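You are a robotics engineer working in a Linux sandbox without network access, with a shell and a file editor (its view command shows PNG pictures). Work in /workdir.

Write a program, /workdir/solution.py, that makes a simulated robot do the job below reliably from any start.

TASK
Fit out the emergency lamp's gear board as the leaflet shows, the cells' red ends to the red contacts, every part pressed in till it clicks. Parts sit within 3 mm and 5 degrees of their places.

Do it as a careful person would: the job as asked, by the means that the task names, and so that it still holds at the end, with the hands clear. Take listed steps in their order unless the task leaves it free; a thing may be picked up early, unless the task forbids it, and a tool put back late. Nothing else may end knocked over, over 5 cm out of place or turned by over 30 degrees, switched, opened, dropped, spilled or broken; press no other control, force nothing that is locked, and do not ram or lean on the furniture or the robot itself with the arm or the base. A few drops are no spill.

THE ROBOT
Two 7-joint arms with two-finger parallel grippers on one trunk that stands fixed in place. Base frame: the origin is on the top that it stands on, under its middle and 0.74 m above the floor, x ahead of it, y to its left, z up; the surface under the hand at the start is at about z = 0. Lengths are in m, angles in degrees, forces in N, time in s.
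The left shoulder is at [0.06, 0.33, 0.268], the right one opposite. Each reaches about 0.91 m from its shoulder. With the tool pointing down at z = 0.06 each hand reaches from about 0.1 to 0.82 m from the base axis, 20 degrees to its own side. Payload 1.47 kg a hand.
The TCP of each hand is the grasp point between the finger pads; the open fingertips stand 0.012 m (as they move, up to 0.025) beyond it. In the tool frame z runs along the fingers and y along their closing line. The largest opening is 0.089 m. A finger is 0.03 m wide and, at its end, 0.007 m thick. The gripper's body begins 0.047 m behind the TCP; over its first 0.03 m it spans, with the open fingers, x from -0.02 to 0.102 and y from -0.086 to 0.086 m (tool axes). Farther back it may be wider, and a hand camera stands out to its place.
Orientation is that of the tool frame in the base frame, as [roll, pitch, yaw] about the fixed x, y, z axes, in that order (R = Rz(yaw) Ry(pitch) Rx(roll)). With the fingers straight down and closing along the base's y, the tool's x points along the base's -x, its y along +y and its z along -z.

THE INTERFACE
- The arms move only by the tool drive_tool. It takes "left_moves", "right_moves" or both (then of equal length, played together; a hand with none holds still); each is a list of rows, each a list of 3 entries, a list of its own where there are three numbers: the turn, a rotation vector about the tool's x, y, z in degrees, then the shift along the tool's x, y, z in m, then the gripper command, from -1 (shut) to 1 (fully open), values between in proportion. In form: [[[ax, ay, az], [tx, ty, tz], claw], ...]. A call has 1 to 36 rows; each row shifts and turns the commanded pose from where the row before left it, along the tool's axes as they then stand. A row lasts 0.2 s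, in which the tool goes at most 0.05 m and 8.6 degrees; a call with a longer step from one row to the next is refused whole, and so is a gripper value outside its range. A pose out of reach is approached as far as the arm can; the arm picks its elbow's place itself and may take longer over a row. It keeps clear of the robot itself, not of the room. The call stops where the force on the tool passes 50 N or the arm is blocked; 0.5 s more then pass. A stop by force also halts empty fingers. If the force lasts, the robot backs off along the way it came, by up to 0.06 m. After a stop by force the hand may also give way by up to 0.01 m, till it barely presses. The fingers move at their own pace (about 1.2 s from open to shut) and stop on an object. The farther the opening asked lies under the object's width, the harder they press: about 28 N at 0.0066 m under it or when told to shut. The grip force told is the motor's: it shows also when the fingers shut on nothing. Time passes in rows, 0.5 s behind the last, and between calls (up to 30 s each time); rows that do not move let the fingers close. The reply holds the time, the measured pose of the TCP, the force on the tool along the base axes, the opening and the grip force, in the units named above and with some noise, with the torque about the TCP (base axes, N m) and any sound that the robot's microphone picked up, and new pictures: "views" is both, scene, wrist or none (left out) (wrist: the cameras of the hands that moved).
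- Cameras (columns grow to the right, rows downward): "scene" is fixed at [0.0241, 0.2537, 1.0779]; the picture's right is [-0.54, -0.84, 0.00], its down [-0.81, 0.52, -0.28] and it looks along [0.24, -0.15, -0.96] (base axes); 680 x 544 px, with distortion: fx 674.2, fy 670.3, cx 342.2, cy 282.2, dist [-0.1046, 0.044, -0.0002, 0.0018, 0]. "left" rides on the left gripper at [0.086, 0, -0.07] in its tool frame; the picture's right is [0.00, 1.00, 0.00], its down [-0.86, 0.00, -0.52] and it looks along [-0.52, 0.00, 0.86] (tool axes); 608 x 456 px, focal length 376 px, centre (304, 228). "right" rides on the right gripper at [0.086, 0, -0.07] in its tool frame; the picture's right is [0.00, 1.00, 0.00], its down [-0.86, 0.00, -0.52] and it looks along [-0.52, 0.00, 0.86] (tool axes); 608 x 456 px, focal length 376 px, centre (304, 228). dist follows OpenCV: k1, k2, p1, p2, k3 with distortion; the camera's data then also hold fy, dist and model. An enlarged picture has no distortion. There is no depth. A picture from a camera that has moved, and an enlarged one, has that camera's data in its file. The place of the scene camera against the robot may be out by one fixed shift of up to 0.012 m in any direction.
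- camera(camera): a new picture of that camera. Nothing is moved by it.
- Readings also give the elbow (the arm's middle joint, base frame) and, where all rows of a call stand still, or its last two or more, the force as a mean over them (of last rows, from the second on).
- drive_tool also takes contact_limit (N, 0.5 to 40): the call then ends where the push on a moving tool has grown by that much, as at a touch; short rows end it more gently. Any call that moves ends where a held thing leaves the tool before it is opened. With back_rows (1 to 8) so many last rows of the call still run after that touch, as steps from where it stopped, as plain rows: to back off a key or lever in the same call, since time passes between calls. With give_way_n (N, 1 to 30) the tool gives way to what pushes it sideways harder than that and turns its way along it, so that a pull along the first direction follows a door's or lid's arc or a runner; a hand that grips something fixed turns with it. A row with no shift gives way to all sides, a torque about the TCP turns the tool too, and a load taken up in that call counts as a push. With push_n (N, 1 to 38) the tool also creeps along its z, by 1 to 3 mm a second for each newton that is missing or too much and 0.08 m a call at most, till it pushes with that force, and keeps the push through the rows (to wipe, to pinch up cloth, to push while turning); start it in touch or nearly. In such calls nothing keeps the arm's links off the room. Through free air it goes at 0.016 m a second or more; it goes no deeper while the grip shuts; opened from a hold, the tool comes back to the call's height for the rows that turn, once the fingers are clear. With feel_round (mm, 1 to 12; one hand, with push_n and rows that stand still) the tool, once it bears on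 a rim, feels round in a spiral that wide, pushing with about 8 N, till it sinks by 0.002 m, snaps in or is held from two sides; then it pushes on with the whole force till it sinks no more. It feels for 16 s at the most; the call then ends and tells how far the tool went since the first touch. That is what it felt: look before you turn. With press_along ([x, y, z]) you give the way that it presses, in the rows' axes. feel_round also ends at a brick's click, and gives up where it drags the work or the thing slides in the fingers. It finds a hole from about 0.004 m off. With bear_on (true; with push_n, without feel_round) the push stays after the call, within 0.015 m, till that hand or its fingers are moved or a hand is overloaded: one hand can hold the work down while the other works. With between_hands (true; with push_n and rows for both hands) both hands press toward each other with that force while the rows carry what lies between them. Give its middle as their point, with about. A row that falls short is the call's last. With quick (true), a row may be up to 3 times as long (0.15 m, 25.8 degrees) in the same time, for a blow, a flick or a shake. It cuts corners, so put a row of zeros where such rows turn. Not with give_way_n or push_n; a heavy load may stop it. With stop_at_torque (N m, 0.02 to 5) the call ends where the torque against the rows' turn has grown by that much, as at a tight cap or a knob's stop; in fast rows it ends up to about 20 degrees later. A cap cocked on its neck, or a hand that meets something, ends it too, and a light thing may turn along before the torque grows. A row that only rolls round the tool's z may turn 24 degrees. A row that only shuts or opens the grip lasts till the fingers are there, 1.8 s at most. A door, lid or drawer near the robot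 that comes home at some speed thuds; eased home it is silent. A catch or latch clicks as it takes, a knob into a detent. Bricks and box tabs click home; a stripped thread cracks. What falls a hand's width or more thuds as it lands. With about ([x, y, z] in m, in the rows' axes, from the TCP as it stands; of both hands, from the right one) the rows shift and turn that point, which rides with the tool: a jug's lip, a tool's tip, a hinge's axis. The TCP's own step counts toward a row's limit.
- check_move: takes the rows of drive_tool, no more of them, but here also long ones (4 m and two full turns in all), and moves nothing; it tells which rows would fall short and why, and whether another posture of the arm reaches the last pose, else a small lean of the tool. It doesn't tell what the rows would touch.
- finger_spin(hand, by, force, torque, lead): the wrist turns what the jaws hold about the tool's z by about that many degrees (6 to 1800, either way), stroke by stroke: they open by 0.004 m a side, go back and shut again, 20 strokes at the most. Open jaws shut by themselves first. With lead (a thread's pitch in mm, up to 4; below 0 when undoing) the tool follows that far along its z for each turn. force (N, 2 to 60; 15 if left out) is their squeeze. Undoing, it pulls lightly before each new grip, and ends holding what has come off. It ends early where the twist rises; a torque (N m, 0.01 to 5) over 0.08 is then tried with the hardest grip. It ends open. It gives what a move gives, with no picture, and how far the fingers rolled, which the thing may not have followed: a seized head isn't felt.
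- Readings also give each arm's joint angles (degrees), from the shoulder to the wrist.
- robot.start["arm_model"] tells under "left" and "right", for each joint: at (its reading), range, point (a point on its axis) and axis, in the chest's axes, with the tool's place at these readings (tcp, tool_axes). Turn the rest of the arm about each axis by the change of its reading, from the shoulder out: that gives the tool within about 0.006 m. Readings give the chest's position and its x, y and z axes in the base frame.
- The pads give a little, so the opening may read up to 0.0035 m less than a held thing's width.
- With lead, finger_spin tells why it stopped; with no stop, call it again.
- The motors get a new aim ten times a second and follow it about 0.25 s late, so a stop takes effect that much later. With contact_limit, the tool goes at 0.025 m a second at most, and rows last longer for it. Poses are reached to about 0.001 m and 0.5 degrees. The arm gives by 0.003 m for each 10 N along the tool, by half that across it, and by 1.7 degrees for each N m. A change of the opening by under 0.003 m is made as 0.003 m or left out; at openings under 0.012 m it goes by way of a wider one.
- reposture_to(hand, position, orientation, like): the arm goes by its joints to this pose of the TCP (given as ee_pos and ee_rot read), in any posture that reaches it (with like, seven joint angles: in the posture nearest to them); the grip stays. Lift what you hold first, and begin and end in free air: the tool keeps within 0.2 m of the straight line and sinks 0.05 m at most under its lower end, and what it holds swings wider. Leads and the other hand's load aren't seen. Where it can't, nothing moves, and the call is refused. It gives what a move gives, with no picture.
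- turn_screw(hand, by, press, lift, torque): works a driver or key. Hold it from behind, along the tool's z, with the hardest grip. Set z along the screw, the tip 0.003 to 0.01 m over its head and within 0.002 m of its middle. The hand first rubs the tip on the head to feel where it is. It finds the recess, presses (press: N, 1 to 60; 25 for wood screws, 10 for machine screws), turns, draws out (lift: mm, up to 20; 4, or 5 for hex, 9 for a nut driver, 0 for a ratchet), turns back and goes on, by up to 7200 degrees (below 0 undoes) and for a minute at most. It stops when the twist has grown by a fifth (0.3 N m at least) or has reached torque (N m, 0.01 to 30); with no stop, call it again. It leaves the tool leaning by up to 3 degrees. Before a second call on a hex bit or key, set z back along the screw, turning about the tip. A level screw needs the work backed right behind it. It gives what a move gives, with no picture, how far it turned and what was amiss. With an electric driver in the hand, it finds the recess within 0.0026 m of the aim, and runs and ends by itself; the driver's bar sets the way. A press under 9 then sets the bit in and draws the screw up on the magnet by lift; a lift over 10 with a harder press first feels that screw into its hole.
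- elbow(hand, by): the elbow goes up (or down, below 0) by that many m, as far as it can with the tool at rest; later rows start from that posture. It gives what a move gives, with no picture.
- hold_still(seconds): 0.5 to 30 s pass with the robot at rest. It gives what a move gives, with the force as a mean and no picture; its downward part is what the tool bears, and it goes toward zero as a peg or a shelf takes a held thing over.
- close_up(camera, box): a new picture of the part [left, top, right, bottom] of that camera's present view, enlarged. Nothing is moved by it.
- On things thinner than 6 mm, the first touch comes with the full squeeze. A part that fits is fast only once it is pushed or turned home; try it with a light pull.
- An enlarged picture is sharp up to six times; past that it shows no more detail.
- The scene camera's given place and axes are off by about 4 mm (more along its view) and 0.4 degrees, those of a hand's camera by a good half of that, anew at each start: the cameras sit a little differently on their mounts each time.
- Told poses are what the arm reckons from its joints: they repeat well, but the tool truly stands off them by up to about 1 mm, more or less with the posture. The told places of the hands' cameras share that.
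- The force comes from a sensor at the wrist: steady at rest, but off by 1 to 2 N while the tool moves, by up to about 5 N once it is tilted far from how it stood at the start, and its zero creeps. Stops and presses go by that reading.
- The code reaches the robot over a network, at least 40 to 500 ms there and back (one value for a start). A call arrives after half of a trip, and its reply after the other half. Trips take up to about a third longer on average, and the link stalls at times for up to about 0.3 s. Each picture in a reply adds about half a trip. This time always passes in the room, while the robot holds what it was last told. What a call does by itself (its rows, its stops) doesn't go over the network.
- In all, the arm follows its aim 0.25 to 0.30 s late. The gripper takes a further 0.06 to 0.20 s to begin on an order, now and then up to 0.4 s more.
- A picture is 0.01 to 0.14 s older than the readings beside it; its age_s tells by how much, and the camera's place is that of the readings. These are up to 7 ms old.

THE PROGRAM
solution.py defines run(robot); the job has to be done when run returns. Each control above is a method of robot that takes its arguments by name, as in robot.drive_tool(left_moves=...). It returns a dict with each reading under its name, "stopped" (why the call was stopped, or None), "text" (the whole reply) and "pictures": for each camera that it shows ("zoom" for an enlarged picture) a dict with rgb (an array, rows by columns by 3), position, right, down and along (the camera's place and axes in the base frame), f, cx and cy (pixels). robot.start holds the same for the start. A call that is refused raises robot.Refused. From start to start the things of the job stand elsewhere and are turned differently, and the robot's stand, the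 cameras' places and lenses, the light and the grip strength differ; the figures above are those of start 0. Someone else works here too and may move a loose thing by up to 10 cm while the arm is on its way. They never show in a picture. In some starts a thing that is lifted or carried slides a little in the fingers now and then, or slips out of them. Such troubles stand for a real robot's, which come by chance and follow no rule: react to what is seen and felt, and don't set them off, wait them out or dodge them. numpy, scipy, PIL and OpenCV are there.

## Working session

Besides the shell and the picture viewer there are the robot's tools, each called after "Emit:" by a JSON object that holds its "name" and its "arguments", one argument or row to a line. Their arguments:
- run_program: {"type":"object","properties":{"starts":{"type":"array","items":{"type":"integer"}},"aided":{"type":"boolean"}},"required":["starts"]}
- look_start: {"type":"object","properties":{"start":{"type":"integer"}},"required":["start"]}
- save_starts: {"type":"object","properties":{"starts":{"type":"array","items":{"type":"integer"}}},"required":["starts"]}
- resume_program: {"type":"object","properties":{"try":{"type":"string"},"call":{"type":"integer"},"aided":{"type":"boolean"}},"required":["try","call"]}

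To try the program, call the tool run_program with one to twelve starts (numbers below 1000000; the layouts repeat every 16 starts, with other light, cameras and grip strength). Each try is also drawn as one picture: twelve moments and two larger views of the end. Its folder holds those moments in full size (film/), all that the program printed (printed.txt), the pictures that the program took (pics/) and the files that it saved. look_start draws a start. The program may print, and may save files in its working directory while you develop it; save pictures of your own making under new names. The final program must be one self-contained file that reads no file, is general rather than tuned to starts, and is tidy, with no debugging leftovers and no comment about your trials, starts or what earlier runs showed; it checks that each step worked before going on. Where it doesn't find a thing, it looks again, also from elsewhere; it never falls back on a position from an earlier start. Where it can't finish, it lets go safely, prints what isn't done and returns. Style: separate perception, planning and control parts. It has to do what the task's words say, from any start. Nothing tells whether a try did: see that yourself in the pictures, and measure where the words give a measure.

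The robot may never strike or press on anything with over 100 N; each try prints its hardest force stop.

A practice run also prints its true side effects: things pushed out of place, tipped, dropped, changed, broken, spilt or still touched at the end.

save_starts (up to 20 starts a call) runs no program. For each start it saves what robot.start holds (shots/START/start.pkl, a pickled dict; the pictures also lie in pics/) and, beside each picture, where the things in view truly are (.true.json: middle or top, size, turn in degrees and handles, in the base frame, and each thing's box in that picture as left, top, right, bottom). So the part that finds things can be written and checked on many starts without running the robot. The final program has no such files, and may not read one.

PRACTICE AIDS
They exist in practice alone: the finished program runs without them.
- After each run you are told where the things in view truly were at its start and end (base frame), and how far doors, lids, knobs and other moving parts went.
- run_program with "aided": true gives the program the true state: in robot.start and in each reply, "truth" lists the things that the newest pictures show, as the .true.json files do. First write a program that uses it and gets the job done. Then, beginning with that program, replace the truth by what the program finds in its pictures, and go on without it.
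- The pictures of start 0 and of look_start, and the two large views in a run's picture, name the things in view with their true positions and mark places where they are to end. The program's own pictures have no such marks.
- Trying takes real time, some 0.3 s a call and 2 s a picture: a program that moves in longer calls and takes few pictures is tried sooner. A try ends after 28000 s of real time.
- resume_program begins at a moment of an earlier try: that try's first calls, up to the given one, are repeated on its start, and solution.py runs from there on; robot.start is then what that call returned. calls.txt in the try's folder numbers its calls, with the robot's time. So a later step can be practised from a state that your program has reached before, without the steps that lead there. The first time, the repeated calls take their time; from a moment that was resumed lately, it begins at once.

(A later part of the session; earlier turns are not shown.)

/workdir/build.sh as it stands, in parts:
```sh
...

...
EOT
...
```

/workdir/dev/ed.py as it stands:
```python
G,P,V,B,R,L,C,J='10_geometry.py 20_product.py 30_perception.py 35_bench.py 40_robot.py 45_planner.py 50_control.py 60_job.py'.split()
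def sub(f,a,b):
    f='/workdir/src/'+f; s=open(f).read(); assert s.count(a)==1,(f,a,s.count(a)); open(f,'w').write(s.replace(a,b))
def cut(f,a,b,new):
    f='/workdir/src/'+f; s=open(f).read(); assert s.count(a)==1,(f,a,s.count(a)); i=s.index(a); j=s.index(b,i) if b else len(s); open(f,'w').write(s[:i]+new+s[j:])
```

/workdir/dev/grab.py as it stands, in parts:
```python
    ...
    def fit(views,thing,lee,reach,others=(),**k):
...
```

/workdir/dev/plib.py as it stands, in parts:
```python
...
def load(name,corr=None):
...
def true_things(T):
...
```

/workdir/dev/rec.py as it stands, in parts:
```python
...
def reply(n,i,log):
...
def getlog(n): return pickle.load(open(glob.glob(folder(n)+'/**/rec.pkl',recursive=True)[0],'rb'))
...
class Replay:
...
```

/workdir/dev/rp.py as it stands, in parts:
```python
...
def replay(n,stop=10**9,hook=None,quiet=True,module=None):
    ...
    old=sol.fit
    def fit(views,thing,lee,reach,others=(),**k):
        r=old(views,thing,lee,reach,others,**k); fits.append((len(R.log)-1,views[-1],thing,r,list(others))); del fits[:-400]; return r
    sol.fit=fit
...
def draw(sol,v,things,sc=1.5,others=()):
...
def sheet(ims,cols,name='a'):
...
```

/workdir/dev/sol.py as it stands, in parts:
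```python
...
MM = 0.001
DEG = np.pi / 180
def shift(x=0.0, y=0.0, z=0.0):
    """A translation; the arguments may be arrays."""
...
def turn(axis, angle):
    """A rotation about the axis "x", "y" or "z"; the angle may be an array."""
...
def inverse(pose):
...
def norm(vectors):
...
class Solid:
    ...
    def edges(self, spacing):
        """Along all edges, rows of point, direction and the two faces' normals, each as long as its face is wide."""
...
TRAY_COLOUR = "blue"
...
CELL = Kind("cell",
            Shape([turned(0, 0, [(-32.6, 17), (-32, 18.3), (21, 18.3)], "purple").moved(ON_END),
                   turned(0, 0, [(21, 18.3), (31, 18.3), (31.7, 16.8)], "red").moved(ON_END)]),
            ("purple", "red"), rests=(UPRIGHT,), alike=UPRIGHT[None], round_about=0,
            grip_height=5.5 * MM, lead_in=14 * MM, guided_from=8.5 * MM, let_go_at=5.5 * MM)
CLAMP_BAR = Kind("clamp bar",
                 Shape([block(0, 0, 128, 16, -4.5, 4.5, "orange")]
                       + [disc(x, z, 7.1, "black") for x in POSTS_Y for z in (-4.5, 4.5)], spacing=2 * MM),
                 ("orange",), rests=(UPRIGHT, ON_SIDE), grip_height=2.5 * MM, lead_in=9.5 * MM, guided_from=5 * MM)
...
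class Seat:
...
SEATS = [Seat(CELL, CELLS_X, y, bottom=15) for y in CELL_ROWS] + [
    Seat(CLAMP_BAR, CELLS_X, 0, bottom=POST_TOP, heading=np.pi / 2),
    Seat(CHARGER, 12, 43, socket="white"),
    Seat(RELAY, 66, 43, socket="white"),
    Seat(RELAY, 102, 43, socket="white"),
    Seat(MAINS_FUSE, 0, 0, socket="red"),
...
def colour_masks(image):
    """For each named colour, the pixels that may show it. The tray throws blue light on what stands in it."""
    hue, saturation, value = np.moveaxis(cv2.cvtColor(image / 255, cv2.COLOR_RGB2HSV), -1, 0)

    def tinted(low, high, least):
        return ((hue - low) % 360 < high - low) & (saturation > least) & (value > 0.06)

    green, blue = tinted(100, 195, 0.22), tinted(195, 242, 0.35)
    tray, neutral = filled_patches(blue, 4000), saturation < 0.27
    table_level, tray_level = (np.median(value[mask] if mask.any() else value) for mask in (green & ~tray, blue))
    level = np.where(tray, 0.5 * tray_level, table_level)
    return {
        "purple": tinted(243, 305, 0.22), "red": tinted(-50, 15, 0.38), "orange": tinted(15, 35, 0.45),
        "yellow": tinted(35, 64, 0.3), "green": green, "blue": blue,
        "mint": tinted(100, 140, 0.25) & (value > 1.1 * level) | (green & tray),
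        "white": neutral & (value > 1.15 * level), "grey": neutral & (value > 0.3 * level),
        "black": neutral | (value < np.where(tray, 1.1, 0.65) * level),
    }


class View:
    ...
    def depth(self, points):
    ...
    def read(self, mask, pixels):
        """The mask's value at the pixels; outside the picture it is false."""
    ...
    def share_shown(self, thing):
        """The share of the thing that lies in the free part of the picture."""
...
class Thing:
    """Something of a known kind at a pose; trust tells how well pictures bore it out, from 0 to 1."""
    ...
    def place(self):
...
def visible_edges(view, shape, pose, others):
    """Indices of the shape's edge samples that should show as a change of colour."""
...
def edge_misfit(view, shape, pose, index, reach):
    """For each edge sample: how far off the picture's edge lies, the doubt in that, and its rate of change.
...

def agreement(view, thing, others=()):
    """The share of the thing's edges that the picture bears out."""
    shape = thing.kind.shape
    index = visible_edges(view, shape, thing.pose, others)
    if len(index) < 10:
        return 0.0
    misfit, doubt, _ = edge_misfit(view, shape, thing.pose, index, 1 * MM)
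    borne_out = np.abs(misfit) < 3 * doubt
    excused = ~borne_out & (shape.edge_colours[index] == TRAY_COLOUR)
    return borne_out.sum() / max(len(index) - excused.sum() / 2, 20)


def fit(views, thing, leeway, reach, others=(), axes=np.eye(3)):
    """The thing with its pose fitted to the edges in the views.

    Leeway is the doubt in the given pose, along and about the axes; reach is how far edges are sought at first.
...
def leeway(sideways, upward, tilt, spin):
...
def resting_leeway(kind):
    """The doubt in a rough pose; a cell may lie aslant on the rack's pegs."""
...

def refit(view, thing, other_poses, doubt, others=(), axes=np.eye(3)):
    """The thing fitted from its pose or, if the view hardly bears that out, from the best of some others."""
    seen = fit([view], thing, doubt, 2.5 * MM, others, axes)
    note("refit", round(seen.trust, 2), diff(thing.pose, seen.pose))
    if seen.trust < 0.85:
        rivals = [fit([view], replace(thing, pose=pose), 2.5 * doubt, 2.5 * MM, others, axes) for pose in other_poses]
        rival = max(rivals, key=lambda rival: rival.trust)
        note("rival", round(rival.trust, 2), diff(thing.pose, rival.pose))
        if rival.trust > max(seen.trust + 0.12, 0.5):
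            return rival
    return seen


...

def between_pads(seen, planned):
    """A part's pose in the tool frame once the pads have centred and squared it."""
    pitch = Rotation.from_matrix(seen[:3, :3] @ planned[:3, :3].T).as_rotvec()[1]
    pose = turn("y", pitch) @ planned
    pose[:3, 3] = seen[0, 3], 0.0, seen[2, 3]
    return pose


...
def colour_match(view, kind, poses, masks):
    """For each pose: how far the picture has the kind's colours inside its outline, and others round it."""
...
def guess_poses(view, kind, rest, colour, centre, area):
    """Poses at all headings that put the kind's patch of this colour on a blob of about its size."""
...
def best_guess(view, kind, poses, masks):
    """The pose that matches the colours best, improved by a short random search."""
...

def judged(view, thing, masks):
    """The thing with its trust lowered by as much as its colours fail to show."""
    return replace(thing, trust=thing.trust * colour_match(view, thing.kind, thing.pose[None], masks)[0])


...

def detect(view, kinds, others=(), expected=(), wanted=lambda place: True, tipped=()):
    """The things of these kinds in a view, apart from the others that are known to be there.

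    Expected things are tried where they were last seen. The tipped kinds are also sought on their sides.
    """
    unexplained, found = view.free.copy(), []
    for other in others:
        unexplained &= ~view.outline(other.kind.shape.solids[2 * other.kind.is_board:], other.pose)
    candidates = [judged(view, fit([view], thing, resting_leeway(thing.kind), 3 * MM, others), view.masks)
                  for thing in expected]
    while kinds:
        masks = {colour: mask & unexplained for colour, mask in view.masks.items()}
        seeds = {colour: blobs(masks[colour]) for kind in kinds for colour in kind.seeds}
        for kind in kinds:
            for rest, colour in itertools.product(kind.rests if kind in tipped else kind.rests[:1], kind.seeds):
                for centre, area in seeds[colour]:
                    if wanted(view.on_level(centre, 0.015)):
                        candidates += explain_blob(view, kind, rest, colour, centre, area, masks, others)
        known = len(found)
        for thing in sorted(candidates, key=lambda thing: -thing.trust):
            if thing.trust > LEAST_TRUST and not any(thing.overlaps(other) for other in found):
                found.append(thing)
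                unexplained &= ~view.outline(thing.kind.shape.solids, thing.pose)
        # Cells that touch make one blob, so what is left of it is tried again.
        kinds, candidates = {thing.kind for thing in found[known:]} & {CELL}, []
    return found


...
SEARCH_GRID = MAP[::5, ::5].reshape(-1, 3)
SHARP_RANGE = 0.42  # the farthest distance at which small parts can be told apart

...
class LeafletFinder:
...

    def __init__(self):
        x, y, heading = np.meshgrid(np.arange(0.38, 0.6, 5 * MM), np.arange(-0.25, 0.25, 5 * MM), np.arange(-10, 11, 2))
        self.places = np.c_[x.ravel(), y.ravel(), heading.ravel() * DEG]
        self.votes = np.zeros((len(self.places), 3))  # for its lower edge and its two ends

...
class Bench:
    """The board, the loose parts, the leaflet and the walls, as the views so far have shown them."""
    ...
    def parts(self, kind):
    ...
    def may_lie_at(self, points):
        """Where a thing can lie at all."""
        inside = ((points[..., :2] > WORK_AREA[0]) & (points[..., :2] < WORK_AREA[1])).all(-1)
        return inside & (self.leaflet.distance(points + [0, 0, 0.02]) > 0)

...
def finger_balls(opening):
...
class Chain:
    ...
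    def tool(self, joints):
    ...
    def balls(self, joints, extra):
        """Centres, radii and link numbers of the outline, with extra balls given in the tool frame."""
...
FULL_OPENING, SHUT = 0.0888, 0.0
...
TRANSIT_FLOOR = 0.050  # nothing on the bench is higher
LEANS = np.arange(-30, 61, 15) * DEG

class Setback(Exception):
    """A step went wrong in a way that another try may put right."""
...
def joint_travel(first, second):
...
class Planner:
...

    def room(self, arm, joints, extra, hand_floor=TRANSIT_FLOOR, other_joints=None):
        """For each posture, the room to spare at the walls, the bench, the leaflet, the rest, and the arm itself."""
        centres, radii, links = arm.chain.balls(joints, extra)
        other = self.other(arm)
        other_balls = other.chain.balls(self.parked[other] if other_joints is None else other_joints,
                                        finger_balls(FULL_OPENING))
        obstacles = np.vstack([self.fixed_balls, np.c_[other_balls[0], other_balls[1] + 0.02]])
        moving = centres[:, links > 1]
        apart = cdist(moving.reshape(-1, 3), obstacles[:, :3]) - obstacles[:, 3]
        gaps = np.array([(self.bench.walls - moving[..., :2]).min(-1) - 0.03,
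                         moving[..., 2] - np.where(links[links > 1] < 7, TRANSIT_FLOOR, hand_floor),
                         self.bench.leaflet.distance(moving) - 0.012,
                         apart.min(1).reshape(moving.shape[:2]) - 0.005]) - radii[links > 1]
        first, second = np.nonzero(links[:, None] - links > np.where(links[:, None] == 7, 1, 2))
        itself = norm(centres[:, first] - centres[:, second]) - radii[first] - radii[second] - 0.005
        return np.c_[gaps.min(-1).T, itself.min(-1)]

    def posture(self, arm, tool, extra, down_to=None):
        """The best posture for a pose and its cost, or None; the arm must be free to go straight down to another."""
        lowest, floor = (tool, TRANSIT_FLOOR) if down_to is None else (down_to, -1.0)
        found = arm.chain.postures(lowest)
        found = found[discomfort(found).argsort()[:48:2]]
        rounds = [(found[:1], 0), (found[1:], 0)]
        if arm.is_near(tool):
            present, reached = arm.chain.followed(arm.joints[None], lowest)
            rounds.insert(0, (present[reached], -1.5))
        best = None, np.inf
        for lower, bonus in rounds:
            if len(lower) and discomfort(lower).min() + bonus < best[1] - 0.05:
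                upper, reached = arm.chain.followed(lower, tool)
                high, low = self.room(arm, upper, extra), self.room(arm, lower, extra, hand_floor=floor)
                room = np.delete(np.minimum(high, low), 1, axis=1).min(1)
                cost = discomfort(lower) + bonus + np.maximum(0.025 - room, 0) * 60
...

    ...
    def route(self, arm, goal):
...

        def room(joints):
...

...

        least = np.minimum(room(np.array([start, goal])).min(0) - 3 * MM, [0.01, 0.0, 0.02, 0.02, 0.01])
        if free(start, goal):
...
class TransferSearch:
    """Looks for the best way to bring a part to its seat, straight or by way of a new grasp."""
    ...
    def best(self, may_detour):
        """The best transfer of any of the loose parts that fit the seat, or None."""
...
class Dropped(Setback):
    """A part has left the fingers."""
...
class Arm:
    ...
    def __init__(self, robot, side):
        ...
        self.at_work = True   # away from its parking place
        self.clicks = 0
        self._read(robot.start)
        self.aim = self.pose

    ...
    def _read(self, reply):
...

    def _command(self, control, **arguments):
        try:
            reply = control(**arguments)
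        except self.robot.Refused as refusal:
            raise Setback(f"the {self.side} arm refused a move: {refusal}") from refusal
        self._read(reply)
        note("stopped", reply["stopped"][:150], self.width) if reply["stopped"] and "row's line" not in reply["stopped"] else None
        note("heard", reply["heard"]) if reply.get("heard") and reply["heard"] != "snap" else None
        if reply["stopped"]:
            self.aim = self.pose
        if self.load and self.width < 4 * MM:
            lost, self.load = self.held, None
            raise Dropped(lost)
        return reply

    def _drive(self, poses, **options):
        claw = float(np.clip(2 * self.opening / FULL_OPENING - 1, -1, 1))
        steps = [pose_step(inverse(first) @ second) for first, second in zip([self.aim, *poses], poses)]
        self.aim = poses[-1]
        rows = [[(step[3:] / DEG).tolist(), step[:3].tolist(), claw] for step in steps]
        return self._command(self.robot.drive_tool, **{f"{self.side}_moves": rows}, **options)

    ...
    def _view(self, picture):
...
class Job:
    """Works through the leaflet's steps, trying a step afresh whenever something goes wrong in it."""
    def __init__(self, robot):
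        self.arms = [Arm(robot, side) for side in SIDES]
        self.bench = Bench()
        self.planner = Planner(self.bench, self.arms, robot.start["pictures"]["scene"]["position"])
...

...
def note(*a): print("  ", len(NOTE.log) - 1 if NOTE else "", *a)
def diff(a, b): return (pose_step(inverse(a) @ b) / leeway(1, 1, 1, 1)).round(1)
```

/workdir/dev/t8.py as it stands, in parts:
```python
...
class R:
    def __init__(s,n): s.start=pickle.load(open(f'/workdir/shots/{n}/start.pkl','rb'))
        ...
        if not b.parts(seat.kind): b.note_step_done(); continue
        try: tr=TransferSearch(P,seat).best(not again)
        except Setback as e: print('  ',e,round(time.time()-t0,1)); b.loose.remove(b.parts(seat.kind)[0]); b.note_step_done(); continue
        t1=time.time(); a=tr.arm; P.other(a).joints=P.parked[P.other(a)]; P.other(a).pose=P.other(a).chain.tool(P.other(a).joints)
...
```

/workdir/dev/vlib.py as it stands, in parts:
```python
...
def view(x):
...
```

```bash
cd /workdir/dev; cat > t18.py <<'E'
import rp,rec,sys,numpy as np,cv2
np.set_printoptions(suppress=True,linewidth=200)
ims=[]
for n,stop in (('23.4',118),):
    sol,job,fits=rp.replay(n,stop=stop)
    log=rec.getlog(n); last={}
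    for c,v,a,b,o in fits:
        if a.kind is sol.CLAMP_BAR and c>=104:
            T=[(t['centre'],t['yaw']) for t in log[c][2].get('truth') or [] if 'bar' in t['name']]
            print(c,(a.place*1000).round(1),(b.place*1000).round(1),round(b.trust,2),round(v.share_shown(b),2),T) if c not in last or c==107 else 0
            last.setdefault(c,(v,b,o))
    ims+=[rp.draw(sol,v,[b],1,o) for v,b,o in last.values()]
rp.sheet([cv2.resize(i,(608,456)) for i in ims],2)
E
python t18.py; grep -n -A22 "3. The cell" ../runs/023_start5/printed.txt
```

```text
43:3. The cell is home.
44-   134 plan right [198. 268.   5.] [76. 36.  1. 90. -0. 54. 46.] 3.5
45-   138 pick right [219.3 281.5   5.4] -149 0 0.68 lean 0 cost 0.3 True
46-   141 refit 0.67 [-0.2 -0.1 -0.2 -0.  -0.4  0. ]
47-   141 rival 0.71 [ 4.5 -0.1 -0.3 -0.1 -0.5 -0. ]
48-   146 refit 0.53 [ 0.   0.  -0.2  0.   0.1  0.3]
49-   146 rival 0.64 [ 5.3  0.  -0.2 -0.   0.2  0.3]
50-   149 refit 0.54 [ 0.3 -0.   0.1 -0.  -0.7 -0. ]
51-   149 rival 0.6 [ 1.4 -0.   0.5 -0.  -1.5 -0. ]
52-   149 board 0.96 [-0.2 -0.1  0.  -0.   0.  -0. ]
53-   151 touch [  0.3  -0.2 -10.5  -0.1   0.   -0.1] [-0.4 -0.3  0.9]
54-   153 wiggled [-1.1 -0.9 -8.4 -0.2 -0.2 -0.1] [-0.9 -0.2  2. ]
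55-   155 refit 0.56 [-0.   0.  -0.  -0.  -1.   0.1]
56-   155 rival 0.73 [ 5.5  0.   1.2 -0.1 -3.5  0. ]
57-   158 refit 0.67 [ 0.3  0.   0.2 -0.   0.4  0. ]
58-   158 rival 0.84 [ 6.1  0.  -2.3  0.1  4.3  0. ]
59-   158 board 0.97 [-0.3  0.2 -0.2  0.   0.  -0. ]
60-   160 touch [ -0.8  -1.2 -10.8  -0.1   0.1  -0.1] [-0.2  0.2  0.7]
61-   162 wiggled [-1.7 -0.2 -8.2 -0.1  0.  -0.1] [ 1.  -0.2 -0.4]
62-   164 refit 1.0 [ 0.6 -0.   0.6 -0.  -1.8 -0.1]
63-   167 refit 0.97 [-0.   0.   0.1 -0.   0.   0. ]
64-   167 board 0.92 [-0.3 -0.1 -0.  -0.   0.  -0. ]
65-   169 touch [-0.8 -0.4 -8.4  0.1  0.1 -0.1] [0.  0.  0.4]Traceback (most recent call last):
  File "/workdir/dev/t18.py", line 5, in <module>
    sol,job,fits=rp.replay(n,stop=stop)
                 ~~~~~~~~~^^^^^^^^^^^^^
  File "/workdir/dev/rp.py", line 13, in replay
    try: job.run()
         ~~~~~~~^^
  File "/workdir/dev/v021343.py", line 1710, in run
    if not self.do_step(seat):
           ~~~~~~~~~~~~^^^^^^
  File "/workdir/dev/v021343.py", line 1734, in do_step
    self.bring(seat)
    ~~~~~~~~~~^^^^^^
  File "/workdir/dev/v021343.py", line 1809, in bring
    self.pick_up(transfer)
    ~~~~~~~~~~~~^^^^^^^^^^
  File "/workdir/dev/v021343.py", line 1853, in pick_up
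    seen = part_in(view, thing, self.bench.things_besides(thing))
  File "/workdir/dev/v021343.py", line 658, in part_in
    return refit(view, thing, shifted, leeway(1, 0.7, 1.5, 2), others)
  File "/workdir/dev/v021343.py", line 644, in refit
    seen = fit([view], thing, doubt, 2.5 * MM, others, axes)
TypeError: replay.<locals>.fit() takes from 4 to 5 positional arguments but 6 were given
```

View /workdir/pics/a.png

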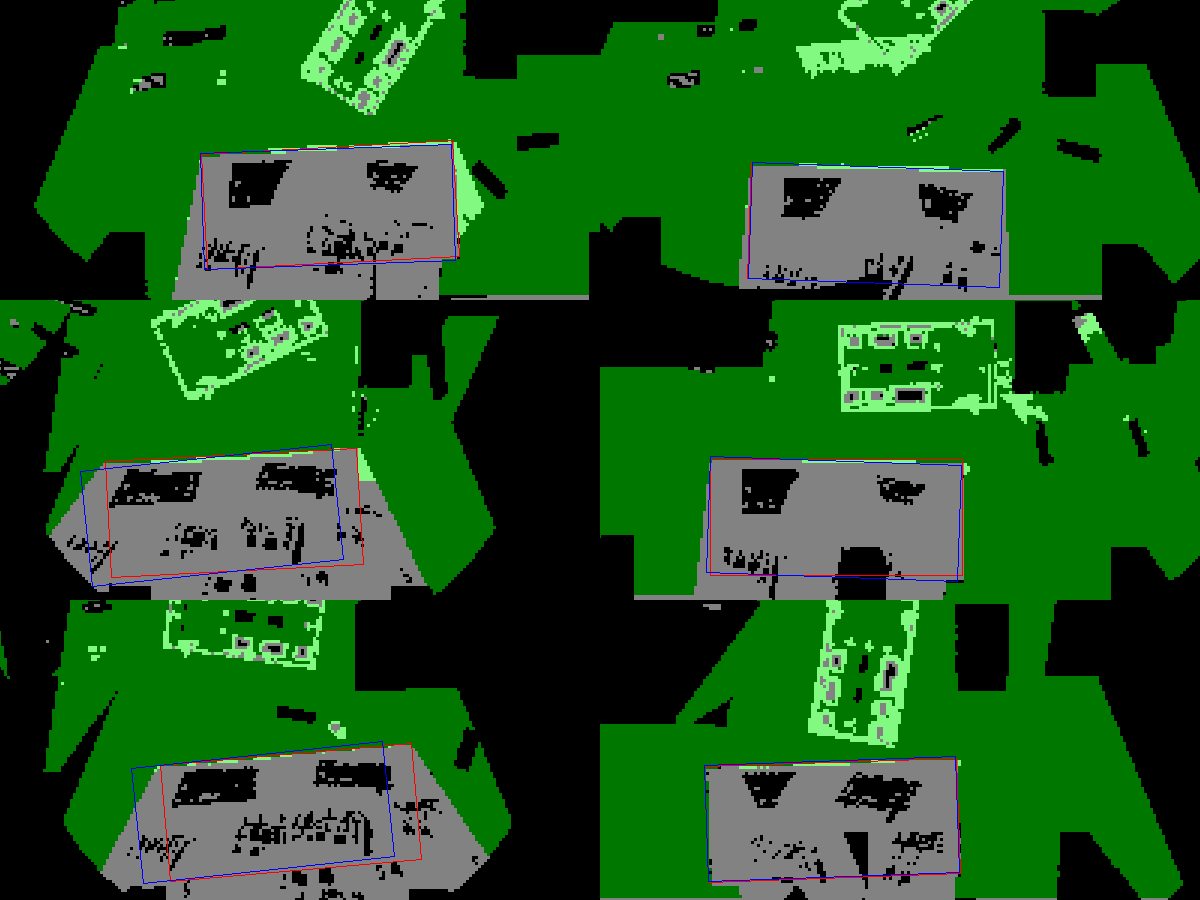

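```bash
cd /workdir/dev; sed -i 's/def fit(views,thing,lee,reach,others=(),\*\*k):/def fit(views,thing,lee,reach,others=(),*aa,**k):/; s/r=old(views,thing,lee,reach,others,\*\*k)/r=old(views,thing,lee,reach,others,*aa,**k)/' rp.py; python t18.py
```

```text
107 [296.9 388.7   5. ] [296.4 389.7   7.1] 0.58 1.0 [([0.271, 0.375, 0.005], -61.0)]
107 [283.9 383.1   4.5] [284.5 383.    7.2] 0.67 1.0 [([0.271, 0.375, 0.005], -61.0)]
110 [284.5 383.    7.2] [284.7 382.9   6.5] 0.66 1.0 [([0.271, 0.375, 0.005], -61.0)]
114 [339.6 136.   69.2] [339.6 135.8  69. ] 0.48 0.82 [([0.324, 0.136, 0.067], -89.0)]
117 [339.2 136.5  53.8] [339.1 136.3  53.7] 0.51 0.82 [([0.323, 0.136, 0.052], -89.0)]
```

View /workdir/pics/a.png

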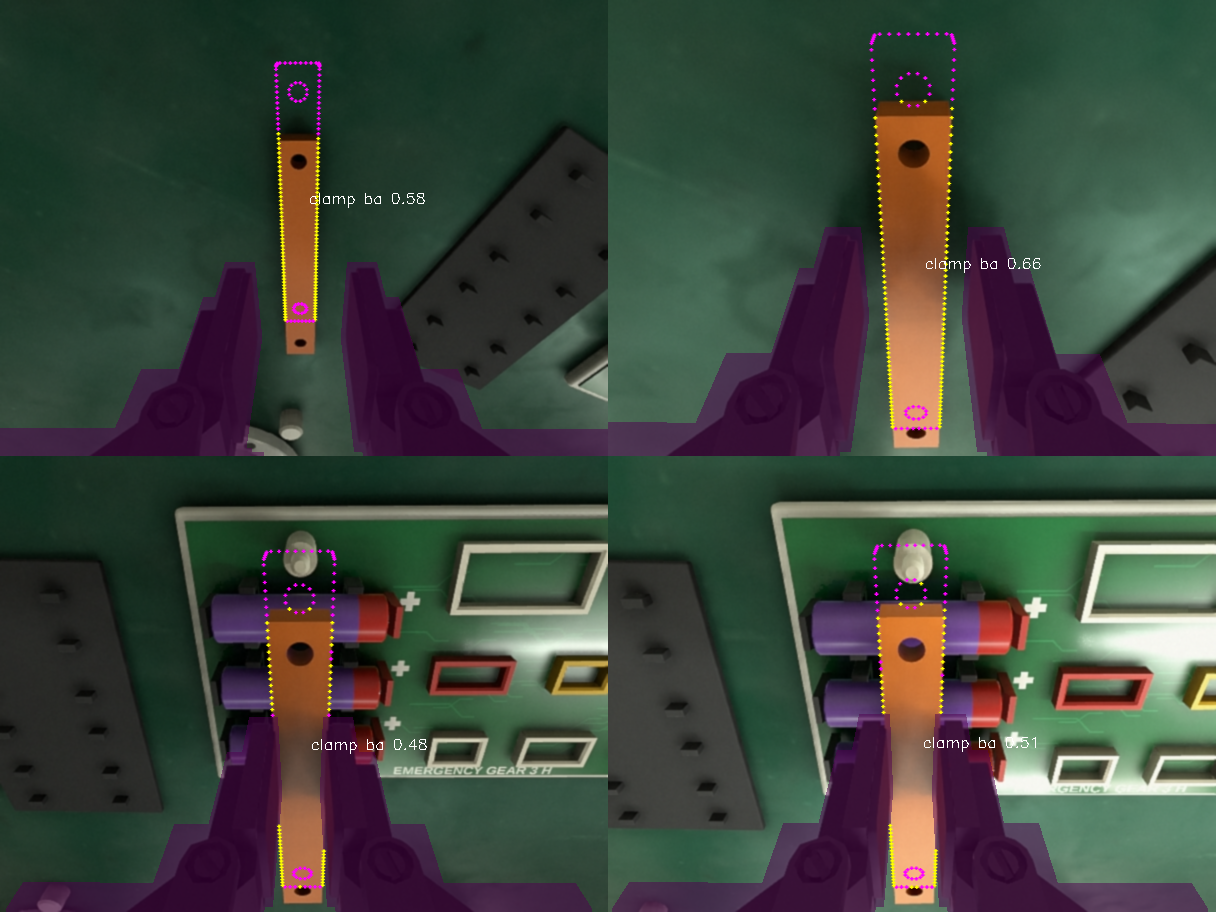

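```bash
cd /workdir/dev; python - <<'E'
import re,glob,collections
from sol import SEATS
S=collections.defaultdict(lambda:collections.defaultdict(list))
for f in glob.glob('/workdir/runs/023*/printed.txt'):
    step=0; prev=''
    for l in open(f):
        if re.match(r'\d+\. The',l): step+=1
        w=l.split()
        if len(w)>2 and step<13:
            k=SEATS[step].kind.name
            if w[1]=='pick': S[k]['pick'].append(float(l.split('lean')[0].split()[-1]))
            if w[1]=='refit': S[k]['near' if prev=='pick' else 'held'].append(float(w[2]))
            if w[1]=='check': S[k]['check'].append(float(w[2]))
            if w[1]=='top': S[k]['top'].append(float(w[2]))
            if w[1]=='press': S[k]['left'].append(round(S[k]['top'][-1]-float(w[2]),1))
            prev=w[1]
for k in S:
    print(k)
    for a in S[k]: print('   ',a,sorted(S[k][a])[:24])
E
```

```text
cell
    pick [0.85, 0.85, 0.86, 0.86, 0.87, 0.88, 0.88, 0.89, 0.89, 0.89, 0.9, 0.9, 0.9, 0.9, 0.91, 0.91, 0.91, 0.91, 0.92, 0.92, 0.92, 0.93, 0.93, 0.93]
    near [0.91, 0.93, 0.94, 0.94, 0.95, 0.95, 0.96, 0.96, 0.96, 0.96, 0.96, 0.96, 0.96, 0.97, 0.97, 0.97, 0.98, 0.98, 0.98, 0.98, 0.98, 0.98, 0.98, 0.98]
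    held [0.78, 0.87, 0.88, 0.9, 0.92, 0.94, 0.95, 0.96, 0.96, 0.97, 0.98, 0.98, 0.98, 0.98, 0.98, 0.98, 0.98, 0.99, 0.99, 1.0, 1.0, 1.0, 1.0, 1.0]
    top [5.5, 5.7, 5.7, 5.8, 5.8, 5.8, 5.9, 6.0, 6.0, 6.1, 6.3, 6.4, 6.5, 6.9]
    left [-1.0, -0.9, -0.8, -0.8, -0.7, -0.7, -0.6, -0.6, -0.4, -0.4, -0.2, -0.2, -0.1, 0.1]
    check [0.93, 0.94, 0.95, 0.95, 0.95, 0.96, 0.97, 0.99, 0.99, 0.99, 1.0, 1.0, 1.0, 1.0]
clamp bar
    pick [0.51, 0.52, 0.68, 0.82]
    near [0.66, 0.67, 0.72, 1.0]
    held [0.44, 0.48, 0.48, 0.49, 0.5, 0.51, 0.51, 0.52, 0.53, 0.54, 0.56, 0.67, 0.94, 0.96, 0.97, 0.97, 0.97, 0.97, 0.98, 0.98, 0.98, 0.98, 0.98, 0.98]
    top [0.8, 1.1, 1.6, 4.8, 4.9, 5.1]
    left [-0.3, -0.1, 0.2, 4.5, 4.6, 4.8]
    check [0.65, 0.65, 0.66, 0.91, 0.98, 1.0]
charger module
    pick [0.73, 0.91, 0.95, 0.96]
    near [0.78, 0.96, 0.99, 1.0]
    held [0.95, 0.96, 0.96, 0.96, 0.97, 0.97, 0.98, 0.99, 1.0]
    top [1.1, 1.2, 1.7]
    left [-0.2, -0.1, 0.4]
    check [0.95, 0.96, 0.98]
relay
    pick [0.85, 0.87, 0.89, 0.89, 0.89, 0.89, 0.89, 0.89, 0.9, 0.92, 0.92, 0.93, 0.94, 0.96, 0.97, 1.0]
    near [0.96, 0.98, 0.99, 0.99, 1.0, 1.0, 1.0, 1.0, 1.0, 1.0, 1.0, 1.0, 1.0, 1.0, 1.0]
    held [0.76, 0.77, 0.77, 0.77, 0.77, 0.77, 0.77, 0.77, 0.77, 0.77, 0.77, 0.77, 0.77, 0.84, 0.84, 0.85, 0.89, 0.89, 0.89, 0.9, 0.9, 0.9, 0.91, 0.91]
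    top [1.1, 1.2, 1.6, 1.8]
    left [-0.3, -0.1, 0.2, 0.4]
    check [1.0, 1.0, 1.0, 1.0]
mains fuse
    pick [0.94, 0.95]
    near [1.0, 1.0]
    held [0.91, 0.97, 0.99, 1.0]
    top [1.0, 1.5]
    left [-0.2, 0.1]
    check [0.91, 0.93]
battery fuse
    pick [0.93, 0.95, 0.98]
    near [1.0, 1.0, 1.0]
    held [0.78, 0.88, 0.9, 0.9, 0.9, 0.98, 0.98, 1.0]
    top [1.0, 1.4]
    left [-0.2, 0.0]
    check [0.92, 0.95]
button cap
    pick [0.79, 0.8]
    near [0.76, 0.81]
    held [0.73, 0.84, 0.93, 0.97]
    top [1.0, 1.5]
    left [0.0, 1.3]
    check [1.0, 1.0]
medium terminal block
    pick [0.91, 0.99]
    near [1.0, 1.0]
    held [0.67, 0.79, 0.95, 0.97]
    top [1.0, 1.3]
    left [-0.2, -0.2]
    check [0.85, 0.97]
wide terminal block
    pick [0.94, 0.96]
    near [0.99, 1.0]
    held [0.72, 0.9, 0.9, 0.99]
    top [1.2, 1.3]
    left [-0.3, -0.2]
    check [0.84, 0.93]
narrow terminal block
    pick [0.94, 0.98]
    near [0.97, 1.0]
    held [0.69, 0.75, 0.86, 0.94]
    top [0.9, 1.2]
    left [-0.7, -0.3]
    check [0.96, 0.97]
```

```bash
cd /workdir/dev; python - <<'E'
from ed import *
sub(V,'"orange": tinted(15, 35, 0.45)','"orange": tinted(15, 35, 0.28)')
cut(V,'def agreement(','def fit(','''def agreement(view, thing, others=()):
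    """The share of the thing's edges that the picture bears out; its long sides can't make up for its ends."""
    shape = thing.kind.shape
    index = visible_edges(view, shape, thing.pose, others)
    if len(index) < 10:
        return 0.0
    misfit, doubt, _ = edge_misfit(view, shape, thing.pose, index, 1 * MM)
    borne_out = np.abs(misfit) < 3 * doubt
    counted = np.where(~borne_out & (shape.edge_colours[index] == TRAY_COLOUR), 0.5, 1.0)
    crosswise = np.abs(shape.edges[index, 1, 0]) < 0.7
    at_ends = (borne_out[crosswise].sum() + 2) / (counted[crosswise].sum() + 2)
    return min(borne_out.sum() / max(counted.sum(), 20), 0.15 + 1.4 * at_ends)


''')
cut(V,'def refit(','def between_pads(','''def slid_along(thing):
    """Poses that have the thing farther along its length, where its sides would fit as well."""
    steps = np.arange(4 * MM, thing.kind.shape.size[0] / 4 + 2 * MM, 4 * MM)
    return list(thing.pose @ shift(np.r_[-steps, steps]))


def refit(view, thing, doubt, others=(), other_poses=(), axes=np.eye(3)):
    """The thing fitted from its pose or, if the view hardly bears that out, from the best of some others."""
    seen = fit([view], thing, doubt, 2.5 * MM, others, axes)
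    note("refit", round(seen.trust, 2), diff(thing.pose, seen.pose))
    if seen.trust < 0.85:
        rivals = [fit([view], replace(thing, pose=pose), 2.5 * doubt, 2.5 * MM, others, axes)
                  for pose in [*other_poses, *slid_along(thing)]]
        rival = max(rivals, key=lambda rival: rival.trust)
        note("rival", round(rival.trust, 2), diff(thing.pose, rival.pose))
        if rival.trust > max(seen.trust + 0.12, 0.5):
            return rival
    return seen


def part_in(view, thing, others):
    """A part whose pose is nearly known, as a close view shows it."""
    return refit(view, thing, leeway(1, 0.7, 1.5, 2), others)


def load_in(view, load):
    """The held part, in the tool frame, as the view shows it; it may have slid or swung between the pads."""
    pads = view.tool @ shift(z=20 * MM)
    slid = [pads @ shift(along * MM, 0, down * MM) @ turn("y", pitch * DEG) @ shift(z=-20 * MM) @ load.pose
            for along, down, pitch in itertools.product((-4, 0, 4), (0, 4, 8), (-12, 0, 12))]
    doubt = np.array([0.6 * MM, 0.4 * MM, 0.6 * MM, 0.5 * DEG, 2 * DEG, 0.5 * DEG])
    seen = refit(view, replace(load, pose=view.tool @ load.pose), doubt, other_poses=slid, axes=view.tool[:3, :3])
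    return replace(seen, pose=inverse(view.tool) @ seen.pose) if seen.trust > 0.5 else load


''')
cut(V,'def judged(','def detect(','''def judged(view, thing, masks, others):
    """A thing fitted from a rough pose, with its trust lowered by as much as its colours fail to show."""
    kind = thing.kind
    seen = fit([view], thing, resting_leeway(kind), 3 * MM, others)
    if kind in (CELL, CLAMP_BAR) and 0.15 < seen.trust < 0.8:
        rivals = [fit([view], Thing(kind, pose), resting_leeway(kind), 3 * MM, others) for pose in slid_along(seen)]
        seen = max([seen] + rivals, key=lambda rival: rival.trust)
    return replace(seen, trust=seen.trust * colour_match(view, kind, seen.pose[None], masks)[0])


def explain_blob(view, kind, rest, colour, centre, area, masks, others):
    """The ways in which a thing of this kind, resting in this way, accounts for a blob."""
    poses = guess_poses(view, kind, rest, colour, centre, area)
    pose, match = best_guess(view, kind, poses, masks) if len(poses) else (None, 0)
    if match < 0.5:
        return []
    nearly_square = kind.round_about is None and kind.shape.size[0] < 1.3 * kind.shape.size[1]
    poses = [pose, pose @ turn("z", np.pi / 2)] if nearly_square else [pose]
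    return [judged(view, Thing(kind, pose), masks, others) for pose in poses]


''')
sub(V,'''    candidates = [judged(view, fit([view], thing, resting_leeway(thing.kind), 3 * MM, others), view.masks)
                  for thing in expected]
''','''    candidates = [judged(view, thing, view.masks, others) for thing in expected]
''')
E
cd ..; ./build.sh; cd dev; cat plib.py | head -70; cat vlib.py; cat grab.py; ls ../data ../shots
```

```text
import pickle,time,sys,json
sys.path.insert(0,'/workdir/dev')
from sol import *
BOARD=board_after(0)
np.set_printoptions(precision=4,suppress=True,linewidth=200)
def tool_of(r,h): return make_pose(Rotation.from_euler('xyz',r[h+'_ee_rot'],degrees=True),r[h+'_ee_pos'])
def mkview(r,h,corr=np.eye(4),key=None):
    p=r['pictures'][key] if key else list(r['pictures'].values())[0]
    v=View(p,r[h+'_ee_pos'],CAMERA_MOUNT@corr); v.rgb=p['rgb']; v.hand=h; v.truth=r.get('truth')
    v.free&=~v.outline(finger_solids(r[h+'_gripper_width']),v.tool,int(max(2,1.5*MM*v.focal/0.11)) if corr[0,3]==0 else 2)
    return v
def load(name,corr=None):
    return [(i,t,mkview(r,h,corr[h] if corr else np.eye(4))) for i,(t,h,r) in enumerate(pickle.load(open('/workdir/data/'+name,'rb'))) if r.get('pictures')]
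def overlay(v,things,sc=1.5,others=(),label=True):
    im=v.rgb[:,:,::-1].copy(); im[~v.free]=im[~v.free]//2+np.uint8([40,0,40])
    im=cv2.resize(im,None,fx=sc,fy=sc,interpolation=cv2.INTER_CUBIC)
    for t in things:
        idx=visible_edges(v,t.kind.shape,t.pose,others)
        if len(idx):
            m,d,_=edge_misfit(v,t.kind.shape,t.pose,idx,1*MM)
            for u,ok in zip((v.project(apply(t.pose,t.kind.shape.edges[idx,0]))+0.5)*sc-0.5,abs(m)<3*d):
                cv2.circle(im,(int(u[0]*16),int(u[1]*16)),12,(0,255,255) if ok else (255,0,255),-1,cv2.LINE_AA,4)
        u=v.project(t.place)*sc
        if label: cv2.putText(im,f'{t.kind.name[:8]} {t.trust:.2f}',(int(u[0])+10,int(u[1])-10),0,0.45,(255,255,255),1)
    return im
def sheet(ims,cols,name='a'):
    ims=list(ims)
    while len(ims)%cols: ims.append(ims[0]*0)
    cv2.imwrite(f'/workdir/pics/{name}.png',np.vstack([np.hstack(ims[i:i+cols]) for i in range(0,len(ims),cols)]))
def desc(t): return f"{t.kind.name[:14]:14s} {(t.place*1000).round(1)} yaw {heading_of(t.pose)/DEG:.1f} tilt {tilt_of(t.pose)/DEG:.1f} trust {t.trust:.2f}"
NAMES={'battery cell':CELL,'cell clamp bar':CLAMP_BAR,'charger module':CHARGER,'plug-in relay':RELAY,'mains fuse':MAINS_FUSE,'battery fuse':BATTERY_FUSE,'test button cap':BUTTON_CAP,'medium terminal block':MEDIUM_BLOCK,'wide terminal block':WIDE_BLOCK,'narrow terminal block':NARROW_BLOCK,'gear board':BOARD}
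def true_things(T):
    out=[]
    for t in T:
        k=NAMES.get(t['name'])
        if k is None: continue
        c=list(t['centre'])
        if k is BOARD: c[2]=0
        out.append(Thing(k,shift(*c)@turn('z',t['yaw']*DEG+(np.pi/2 if k is CLAMP_BAR and t['size'][0]<t['size'][1] else 0)),1))
    return out
def start_views():
    from truths import truth
    for s in range(36):
        r=pickle.load(open(f'/workdir/shots/{s}/start.pkl','rb'))
        for h in SIDES:
            v=mkview(r,h,key=h); v.truth=truth(s); yield f'{s}{h[0]}',v
import rec,pickle,glob,numpy as np,sol
from functools import lru_cache
np.set_printoptions(suppress=True,linewidth=200)
getlog=lru_cache(None)(rec.getlog)
def entries(): return [x for f in sorted(glob.glob('/workdir/data/views_*.pkl')) for x in pickle.load(open(f,'rb'))]
def view(x):
    r=rec.reply(x['run'],x['i'],getlog(x['run'])); p=list(r['pictures'].values())[0]
    v=sol.View(p,x['tcp'],x['mount']); v.free&=~v.outline(sol.finger_solids(x['width']),v.tool,int(0.001*v.focal/0.11)); return v
KIND={k.name:k for k in [s.kind for s in sol.SEATS]}
"""store low-look and in-hand views with truth for calibration: python grab.py RUN"""
import rp,rec,sys,pickle,numpy as np,cv2
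NAMES={'cell':'battery cell','clamp bar':'cell clamp bar','relay':'plug-in relay','button cap':'test button cap'}
n=sys.argv[1]; log=rec.getlog(n); keep={}
def hook(sol,job,R):
    old=sol.fit
    def fit(views,thing,lee,reach,others=(),**k):
        r=old(views,thing,lee,reach,others,**k)
        fn=sys._getframe(1).f_code.co_name; i=len(R.log)-1
        if fn in('pick_up','tried') and i not in keep:
            v=views[-1]; j=i
            while not log[j][2].get('truth') or log[j][0]=='close_up': j-=1
            name=NAMES.get(thing.kind.name,thing.kind.name)
            T=[t for t in log[j][2]['truth'] if t['name']==name]
            T=min(T,key=lambda t:np.linalg.norm(t['centre']-r.place)) if T else None
            arm=job.active
            keep[i]=dict(run=n,i=i,fn=fn,kind=thing.kind.name,before=thing.pose,after=r.pose,trust=r.trust,truth=T,tcp=v.tool[:3,3],mount=arm.mount,width=arm.width,side=arm.side,zoom=log[i][0]=='close_up')
        return r
    sol.fit=fit
sol,job,fits=rp.replay(n,hook=hook)
pickle.dump(list(keep.values()),open(f'/workdir/data/views_{n}.pkl','wb'))
../data:
board4.pkl
boardfit.pkl
fingers.pkl
fits_21.pkl
fits_22.1.pkl
fits_22.6.pkl
guard.pkl
he14.pkl
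parts4.pkl
phys14.pkl
tray6.pkl
trunk.pkl
views_21.pkl
views_22.1.pkl
views_22.6.pkl

../shots:
0
1
10
11
12
13
14
15
16
17
18
19
2
20
21
22
23
24
25
26
27
28
29
3
30
31
32
33
34
35
4
5
6
7
8
9
```

```bash
cd /workdir/dev; cat > t19.py <<'E'
"""detect() against truth on recorded whole views: python t19.py KINDNAME RUN..."""
import rec,sys
from plib import *
kind={s.kind.name:s.kind for s in SEATS}[sys.argv[1]]
for n in sys.argv[2:]:
    log=rec.getlog(n); job=Job(rec.Replay(n)); out=[]; t0=time.time(); k=0
    for i,(f,_,r) in enumerate(log[:260]):
        if f!='drive_tool' or not isinstance(r,dict) or not r['pictures']: continue
        T=[t for t in true_things(r['truth']) if t.kind is kind and t.place[2]<0.0205]
        if not T: continue
        r=rec.reply(n,i,log); a=[a for a in job.arms if a.side in r['pictures']][0]; a._read(r); v=a._view(r['pictures'][a.side])
        T=[t for t in T if v.share_shown(t)>0.7 and v.depth(t.place)<0.42]
        if not T: continue
        F=detect(v,[kind]); k+=1
        for t in T:
            f=min(F,key=lambda f:norm(f.place-t.place),default=None)
            out.append((i,round(v.share_shown(t),1),f and round(float(f.trust),2),f and round(1000*float(norm(f.place-t.place)))))
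    print(n,round((time.time()-t0)/max(k,1),1),[tuple(float(x or 0) for x in o) for o in out])
E
python t19.py "clamp bar" 23.0 23.2 23.3 23.4 23.5 23.7 22.1 22.6
```

```text
23.0 0.6 [(149.0, 1.0, 0.86, 2.0), (153.0, 1.0, 0.82, 2.0)]
23.2 0.6 [(128.0, 1.0, 0.91, 6.0), (132.0, 1.0, 0.9, 6.0)]
23.3 0.6 []
23.4 0.8 [(107.0, 1.0, 0.94, 5.0)]
23.5 1.0 [(138.0, 1.0, 0.94, 2.0)]
23.7 0.7 []
22.1 0.4 [(35.0, 0.8, 0.91, 20.0), (72.0, 0.7, 0.87, 21.0), (139.0, 1.0, 0.89, 2.0)]
22.6 0.6 [(46.0, 0.7, 0.86, 5.0), (101.0, 1.0, 0.84, 1.0), (170.0, 1.0, 0.97, 2.0)]
```

```bash
cd /workdir/dev; python - <<'E'
from ed import *
cut(L,'    def room(self','    def posture(self','''    def room(self, arm, joints, extra, hand_floor=TRANSIT_FLOOR, other_joints=None):
        """For each posture, the room to spare at the walls, the bench, the leaflet, the rest of the robot,
        the arm itself, and the postures that the arm has refused.
        """
        centres, radii, links = arm.chain.balls(joints, extra)
        other = self.other(arm)
        other_centres, other_radii, _ = other.chain.balls(self.parked[other] if other_joints is None else other_joints,
                                                          finger_balls(FULL_OPENING))
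        guards = np.where(links == 7, HAND_GUARD, LINK_GUARD)
        moving = centres[:, links > 1]

        def distance(centres, radii):
            return (cdist(moving.reshape(-1, 3), centres) - radii).min(1).reshape(moving.shape[:2])

        gaps = np.array([(self.bench.walls - moving[..., :2]).min(-1) - 0.03,
                         moving[..., 2] - np.where(links[links > 1] < 7, TRANSIT_FLOOR, hand_floor),
                         self.bench.leaflet.distance(moving) - 0.012,
                         np.minimum(distance(self.fixed_balls[:, :3], self.fixed_balls[:, 3]) - 0.005,
                                    distance(other_centres, other_radii) - guards[links > 1])]) - radii[links > 1]
        first, second = np.nonzero(links[:, None] - links > np.where(links[:, None] == 7, 1, 2))
        itself = norm(centres[:, first] - centres[:, second]) - radii[first] - radii[second] - guards[first]
        refused = joint_travel(joints[:, None], np.reshape(arm.refused, (-1, 7))).min(1, initial=np.pi)
        return np.c_[gaps.min(-1).T, itself.min(-1), 0.1 * (refused - 12 * DEG)]

''')
sub(L,'LEANS = np','HAND_GUARD, LINK_GUARD = 0.044, 0.02  # the robot won\'t let a hand or a link come nearer to its arms\nLEANS = np')
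sub(L,'[0.01, 0.0, 0.02, 0.02, 0.01])','[0.01, 0.0, 0.02, 0.02, 0.01, 0.0])')
sub(C,"        self.clicks = 0\n","        self.refused = []     # postures that it would not go to\n        self.clicks = 0\n")
cut(C,'    def _command(self','    def _drive(','''    def _command(self, control, **arguments):
        try:
            reply = control(**arguments)
        except self.robot.Refused as refusal:
            self.refused.append(np.radians(arguments.get("like", np.degrees(self.joints))))
            raise Setback(f"the {self.side} arm refused a move") from refusal
        self._read(reply)
        note("stopped", reply["stopped"][:150], self.width) if reply["stopped"] and "row's line" not in reply["stopped"] else None
        note("heard", reply["heard"]) if reply.get("heard") and reply["heard"] != "snap" else None
        fell_short = "out of reach" in reply["text"]
        if reply["stopped"] or fell_short:
            self.aim = self.pose
        if self.load and self.width < 4 * MM:
            lost, self.load = self.held, None
            raise Dropped(lost)
        if fell_short:
            self.refused.append(self.joints)
            raise Setback(f"the {self.side} arm fell short")
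        return reply

''')
sub(B,'''    def __init__(self):
        self.steps_done = 0
''','''    def __init__(self, feet):
        self.feet = np.array(feet)[:, :2]                # where the robot stands on the table
        self.steps_done = 0
''')
sub(B,'''        return inside & (self.leaflet.distance(points + [0, 0, 0.02]) > 0)''','''        off_robot = norm(points[..., None, :2] - self.feet).min(-1) > FOOT_RADIUS
        return inside & off_robot & (self.leaflet.distance(points + [0, 0, 0.02]) > 0)''')
sub(B,'SHARP_RANGE =','FOOT_RADIUS = 0.068\nSHARP_RANGE =')
sub(J,'self.bench = Bench()','self.bench = Bench([np.zeros(3)] + [arm.chain.shoulder for arm in self.arms])')
s=open('t8.py').read()
s=s.replace("""        try: tr=TransferSearch(P,seat).best(not again)
        except Setback as e: print('  ',e,round(time.time()-t0,1)); b.loose""","""        tr=TransferSearch(P,seat).best(not again)
        if not tr: print('   NONE',seat.kind.name,[t.place for t in b.parts(seat.kind)],round(time.time()-t0,1)); b.loose""")
open('t8.py','w').write(s)
E
cd ..; ./build.sh; cd dev; (python t8.py 0 1 2 3 4 5 6 7 > /tmp/a.txt 2>&1 & python t8.py 8 9 10 11 12 13 14 15 > /tmp/b.txt 2>&1; wait); cat /tmp/a.txt /tmp/b.txt | grep -E "^start|NONE|False|staged|press|Error|Trace|cost [4-9]\.|cost [1-9][0-9]" | cut -c1-190
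```

```text
start 0 1.6 [0.72  0.675] True None [('cell', np.float64(0.95)), ('cell', np.float64(0.92)), ('relay', np.float64(0.87)), ('charge', np.float64(0.86)), ('batter', np.float64(0.51))]
   cell       left  seat True lean    0 gcost 2.1 cost 4.1 op 14 t 0.8 0.2 routes 2 2 [ -6  14   2 124  -1  42  42] [ 48 -36  -1 173  -1  44  16]
   clamp bar  left  seat True lean   15 gcost 3.7 cost 6.0 op 14 t 2.4 0.3 routes 2 1 [ -71  -63  -49  176  -31   67 -100] [  29  -44  -21  175    0   51 -107]
start 1 1.4 [0.68 0.64] True None [('cell', np.float64(0.93)), ('cell', np.float64(0.9)), ('cell', np.float64(0.86)), ('clamp ', np.float64(0.83)), ('relay', np.float64(0.54)), ('relay', np.
   relay      left  seat True lean  -15 gcost 1.5 cost 4.2 op 14 t 1.0 0.0 routes 1 1 [ 39  23  17 114   5  31 136] [ 46 -45  35 171  19  64 -36]
      press left 15.0 0.0
Traceback (most recent call last):
  File "/workdir/dev/sol.py", line 1379, in press_posture
start 8 1.3 [0.675 0.575] False None [('button', np.float64(0.99)), ('clamp ', np.float64(0.95))]
start 9 1.5 [0.725 0.5  ] True None [('cell', np.float64(0.98)), ('clamp ', np.float64(0.86)), ('charge', np.float64(0.98)), ('mains ', np.float64(0.96)), ('cell', np.float64(0.93)), ('relay
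start 10 1.1 [0.73 0.5 ] True None [('cell', np.float64(0.89))]
   battery fu left  seat True lean    0 gcost 3.7 cost 6.4 op 14 t 3.5 0.0 routes 1 1 [77 46  2 73 -2 61 68] [ 61 -15   1 157   1  37  68]
   narrow ter right seat True lean  -15 gcost 3.8 cost 7.8 op 14 t 4.3 0.0 routes 1 1 [ 23 -69 -47 175 -40  86  23] [ 32  17  30 120   5  53  53]
start 11 1.1 [0.73 0.5 ] True None [('cell', np.float64(1.0)), ('clamp ', np.float64(0.84)), ('charge', np.float64(0.92)), ('relay', np.float64(0.89)), ('relay', np.float64(0.71))]
   cell       left  seat True lean   15 gcost 1.6 cost 4.7 op 14 t 0.4 0.0 routes 1 1 [-47 -34  25 167   8  58 146] [ 64   9  12 136   3  21 -13]
start 12 1.4 [0.725 0.5  ] True None [('cell', np.float64(0.98)), ('cell', np.float64(0.93)), ('cell', np.float64(0.93)), ('narrow', np.float64(0.47)), ('charge', np.float64(0.94)), ('relay'
   NONE button cap [array([0.118, 0.259, 0.007])] 2.0
start 13 1.8 [0.725 0.565] True None [('cell', np.float64(0.96)), ('clamp ', np.float64(0.87)), ('cell', np.float64(0.91)), ('charge', np.float64(0.88)), ('relay', np.float64(0.86))]
   cell       left  seat True lean  -30 gcost 4.1 cost 6.0 op 14 t 1.1 0.0 routes 1 1 [ 78 -26   8 165  -3  71 -11] [ 72  33 -14  94  -2  82 -18]
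   narrow ter left  seat True lean    0 gcost 2.8 cost 5.4 op 14 t 0.5 0.0 routes 1 1 [77 43  2 77 -2 60 82] [ 34 -15   2 158   1  38  48]
start 14 1.8 [0.72  0.515] True gear board     [381.8  34.   -3.5] yaw -96.2 tilt 0.3 trust 0.99 [('cell', np.float64(0.89)), ('clamp ', np.float64(0.83)), ('relay', np.float64(0.87)), ('cha
   cell       left  seat True lean  -30 gcost 3.0 cost 4.4 op 14 t 0.6 0.1 routes 1 2 [ 83 -24  -7 163   2  71   9] [100  22 -55 125  -6  62 -49]
start 15 1.7 [0.725 0.725] True None [('cell', np.float64(0.99)), ('cell', np.float64(0.99)), ('button', np.float64(1.0)), ('charge', np.float64(0.91)), ('mains ', np.float64(0.85)), ('mediu
   cell       left  seat False lean    0 gcost 0.5 cost 6.3 op 14 t 7.2 0.0 routes 1 1 [-19  -3   1 145   0  38 -98] [  48    3   -2  138    0   39 -104]
      staged [0.35   0.025  0.0092]
   cell       left  seat True lean  -30 gcost 5.0 cost 6.2 op 14 t 6.1 0.7 routes 3 3 [ 66  26 -90 147  -7  34 -82] [ 68 -19   7 160  -3  68  -8]
      press left 15.0 -29.99999999999999
```

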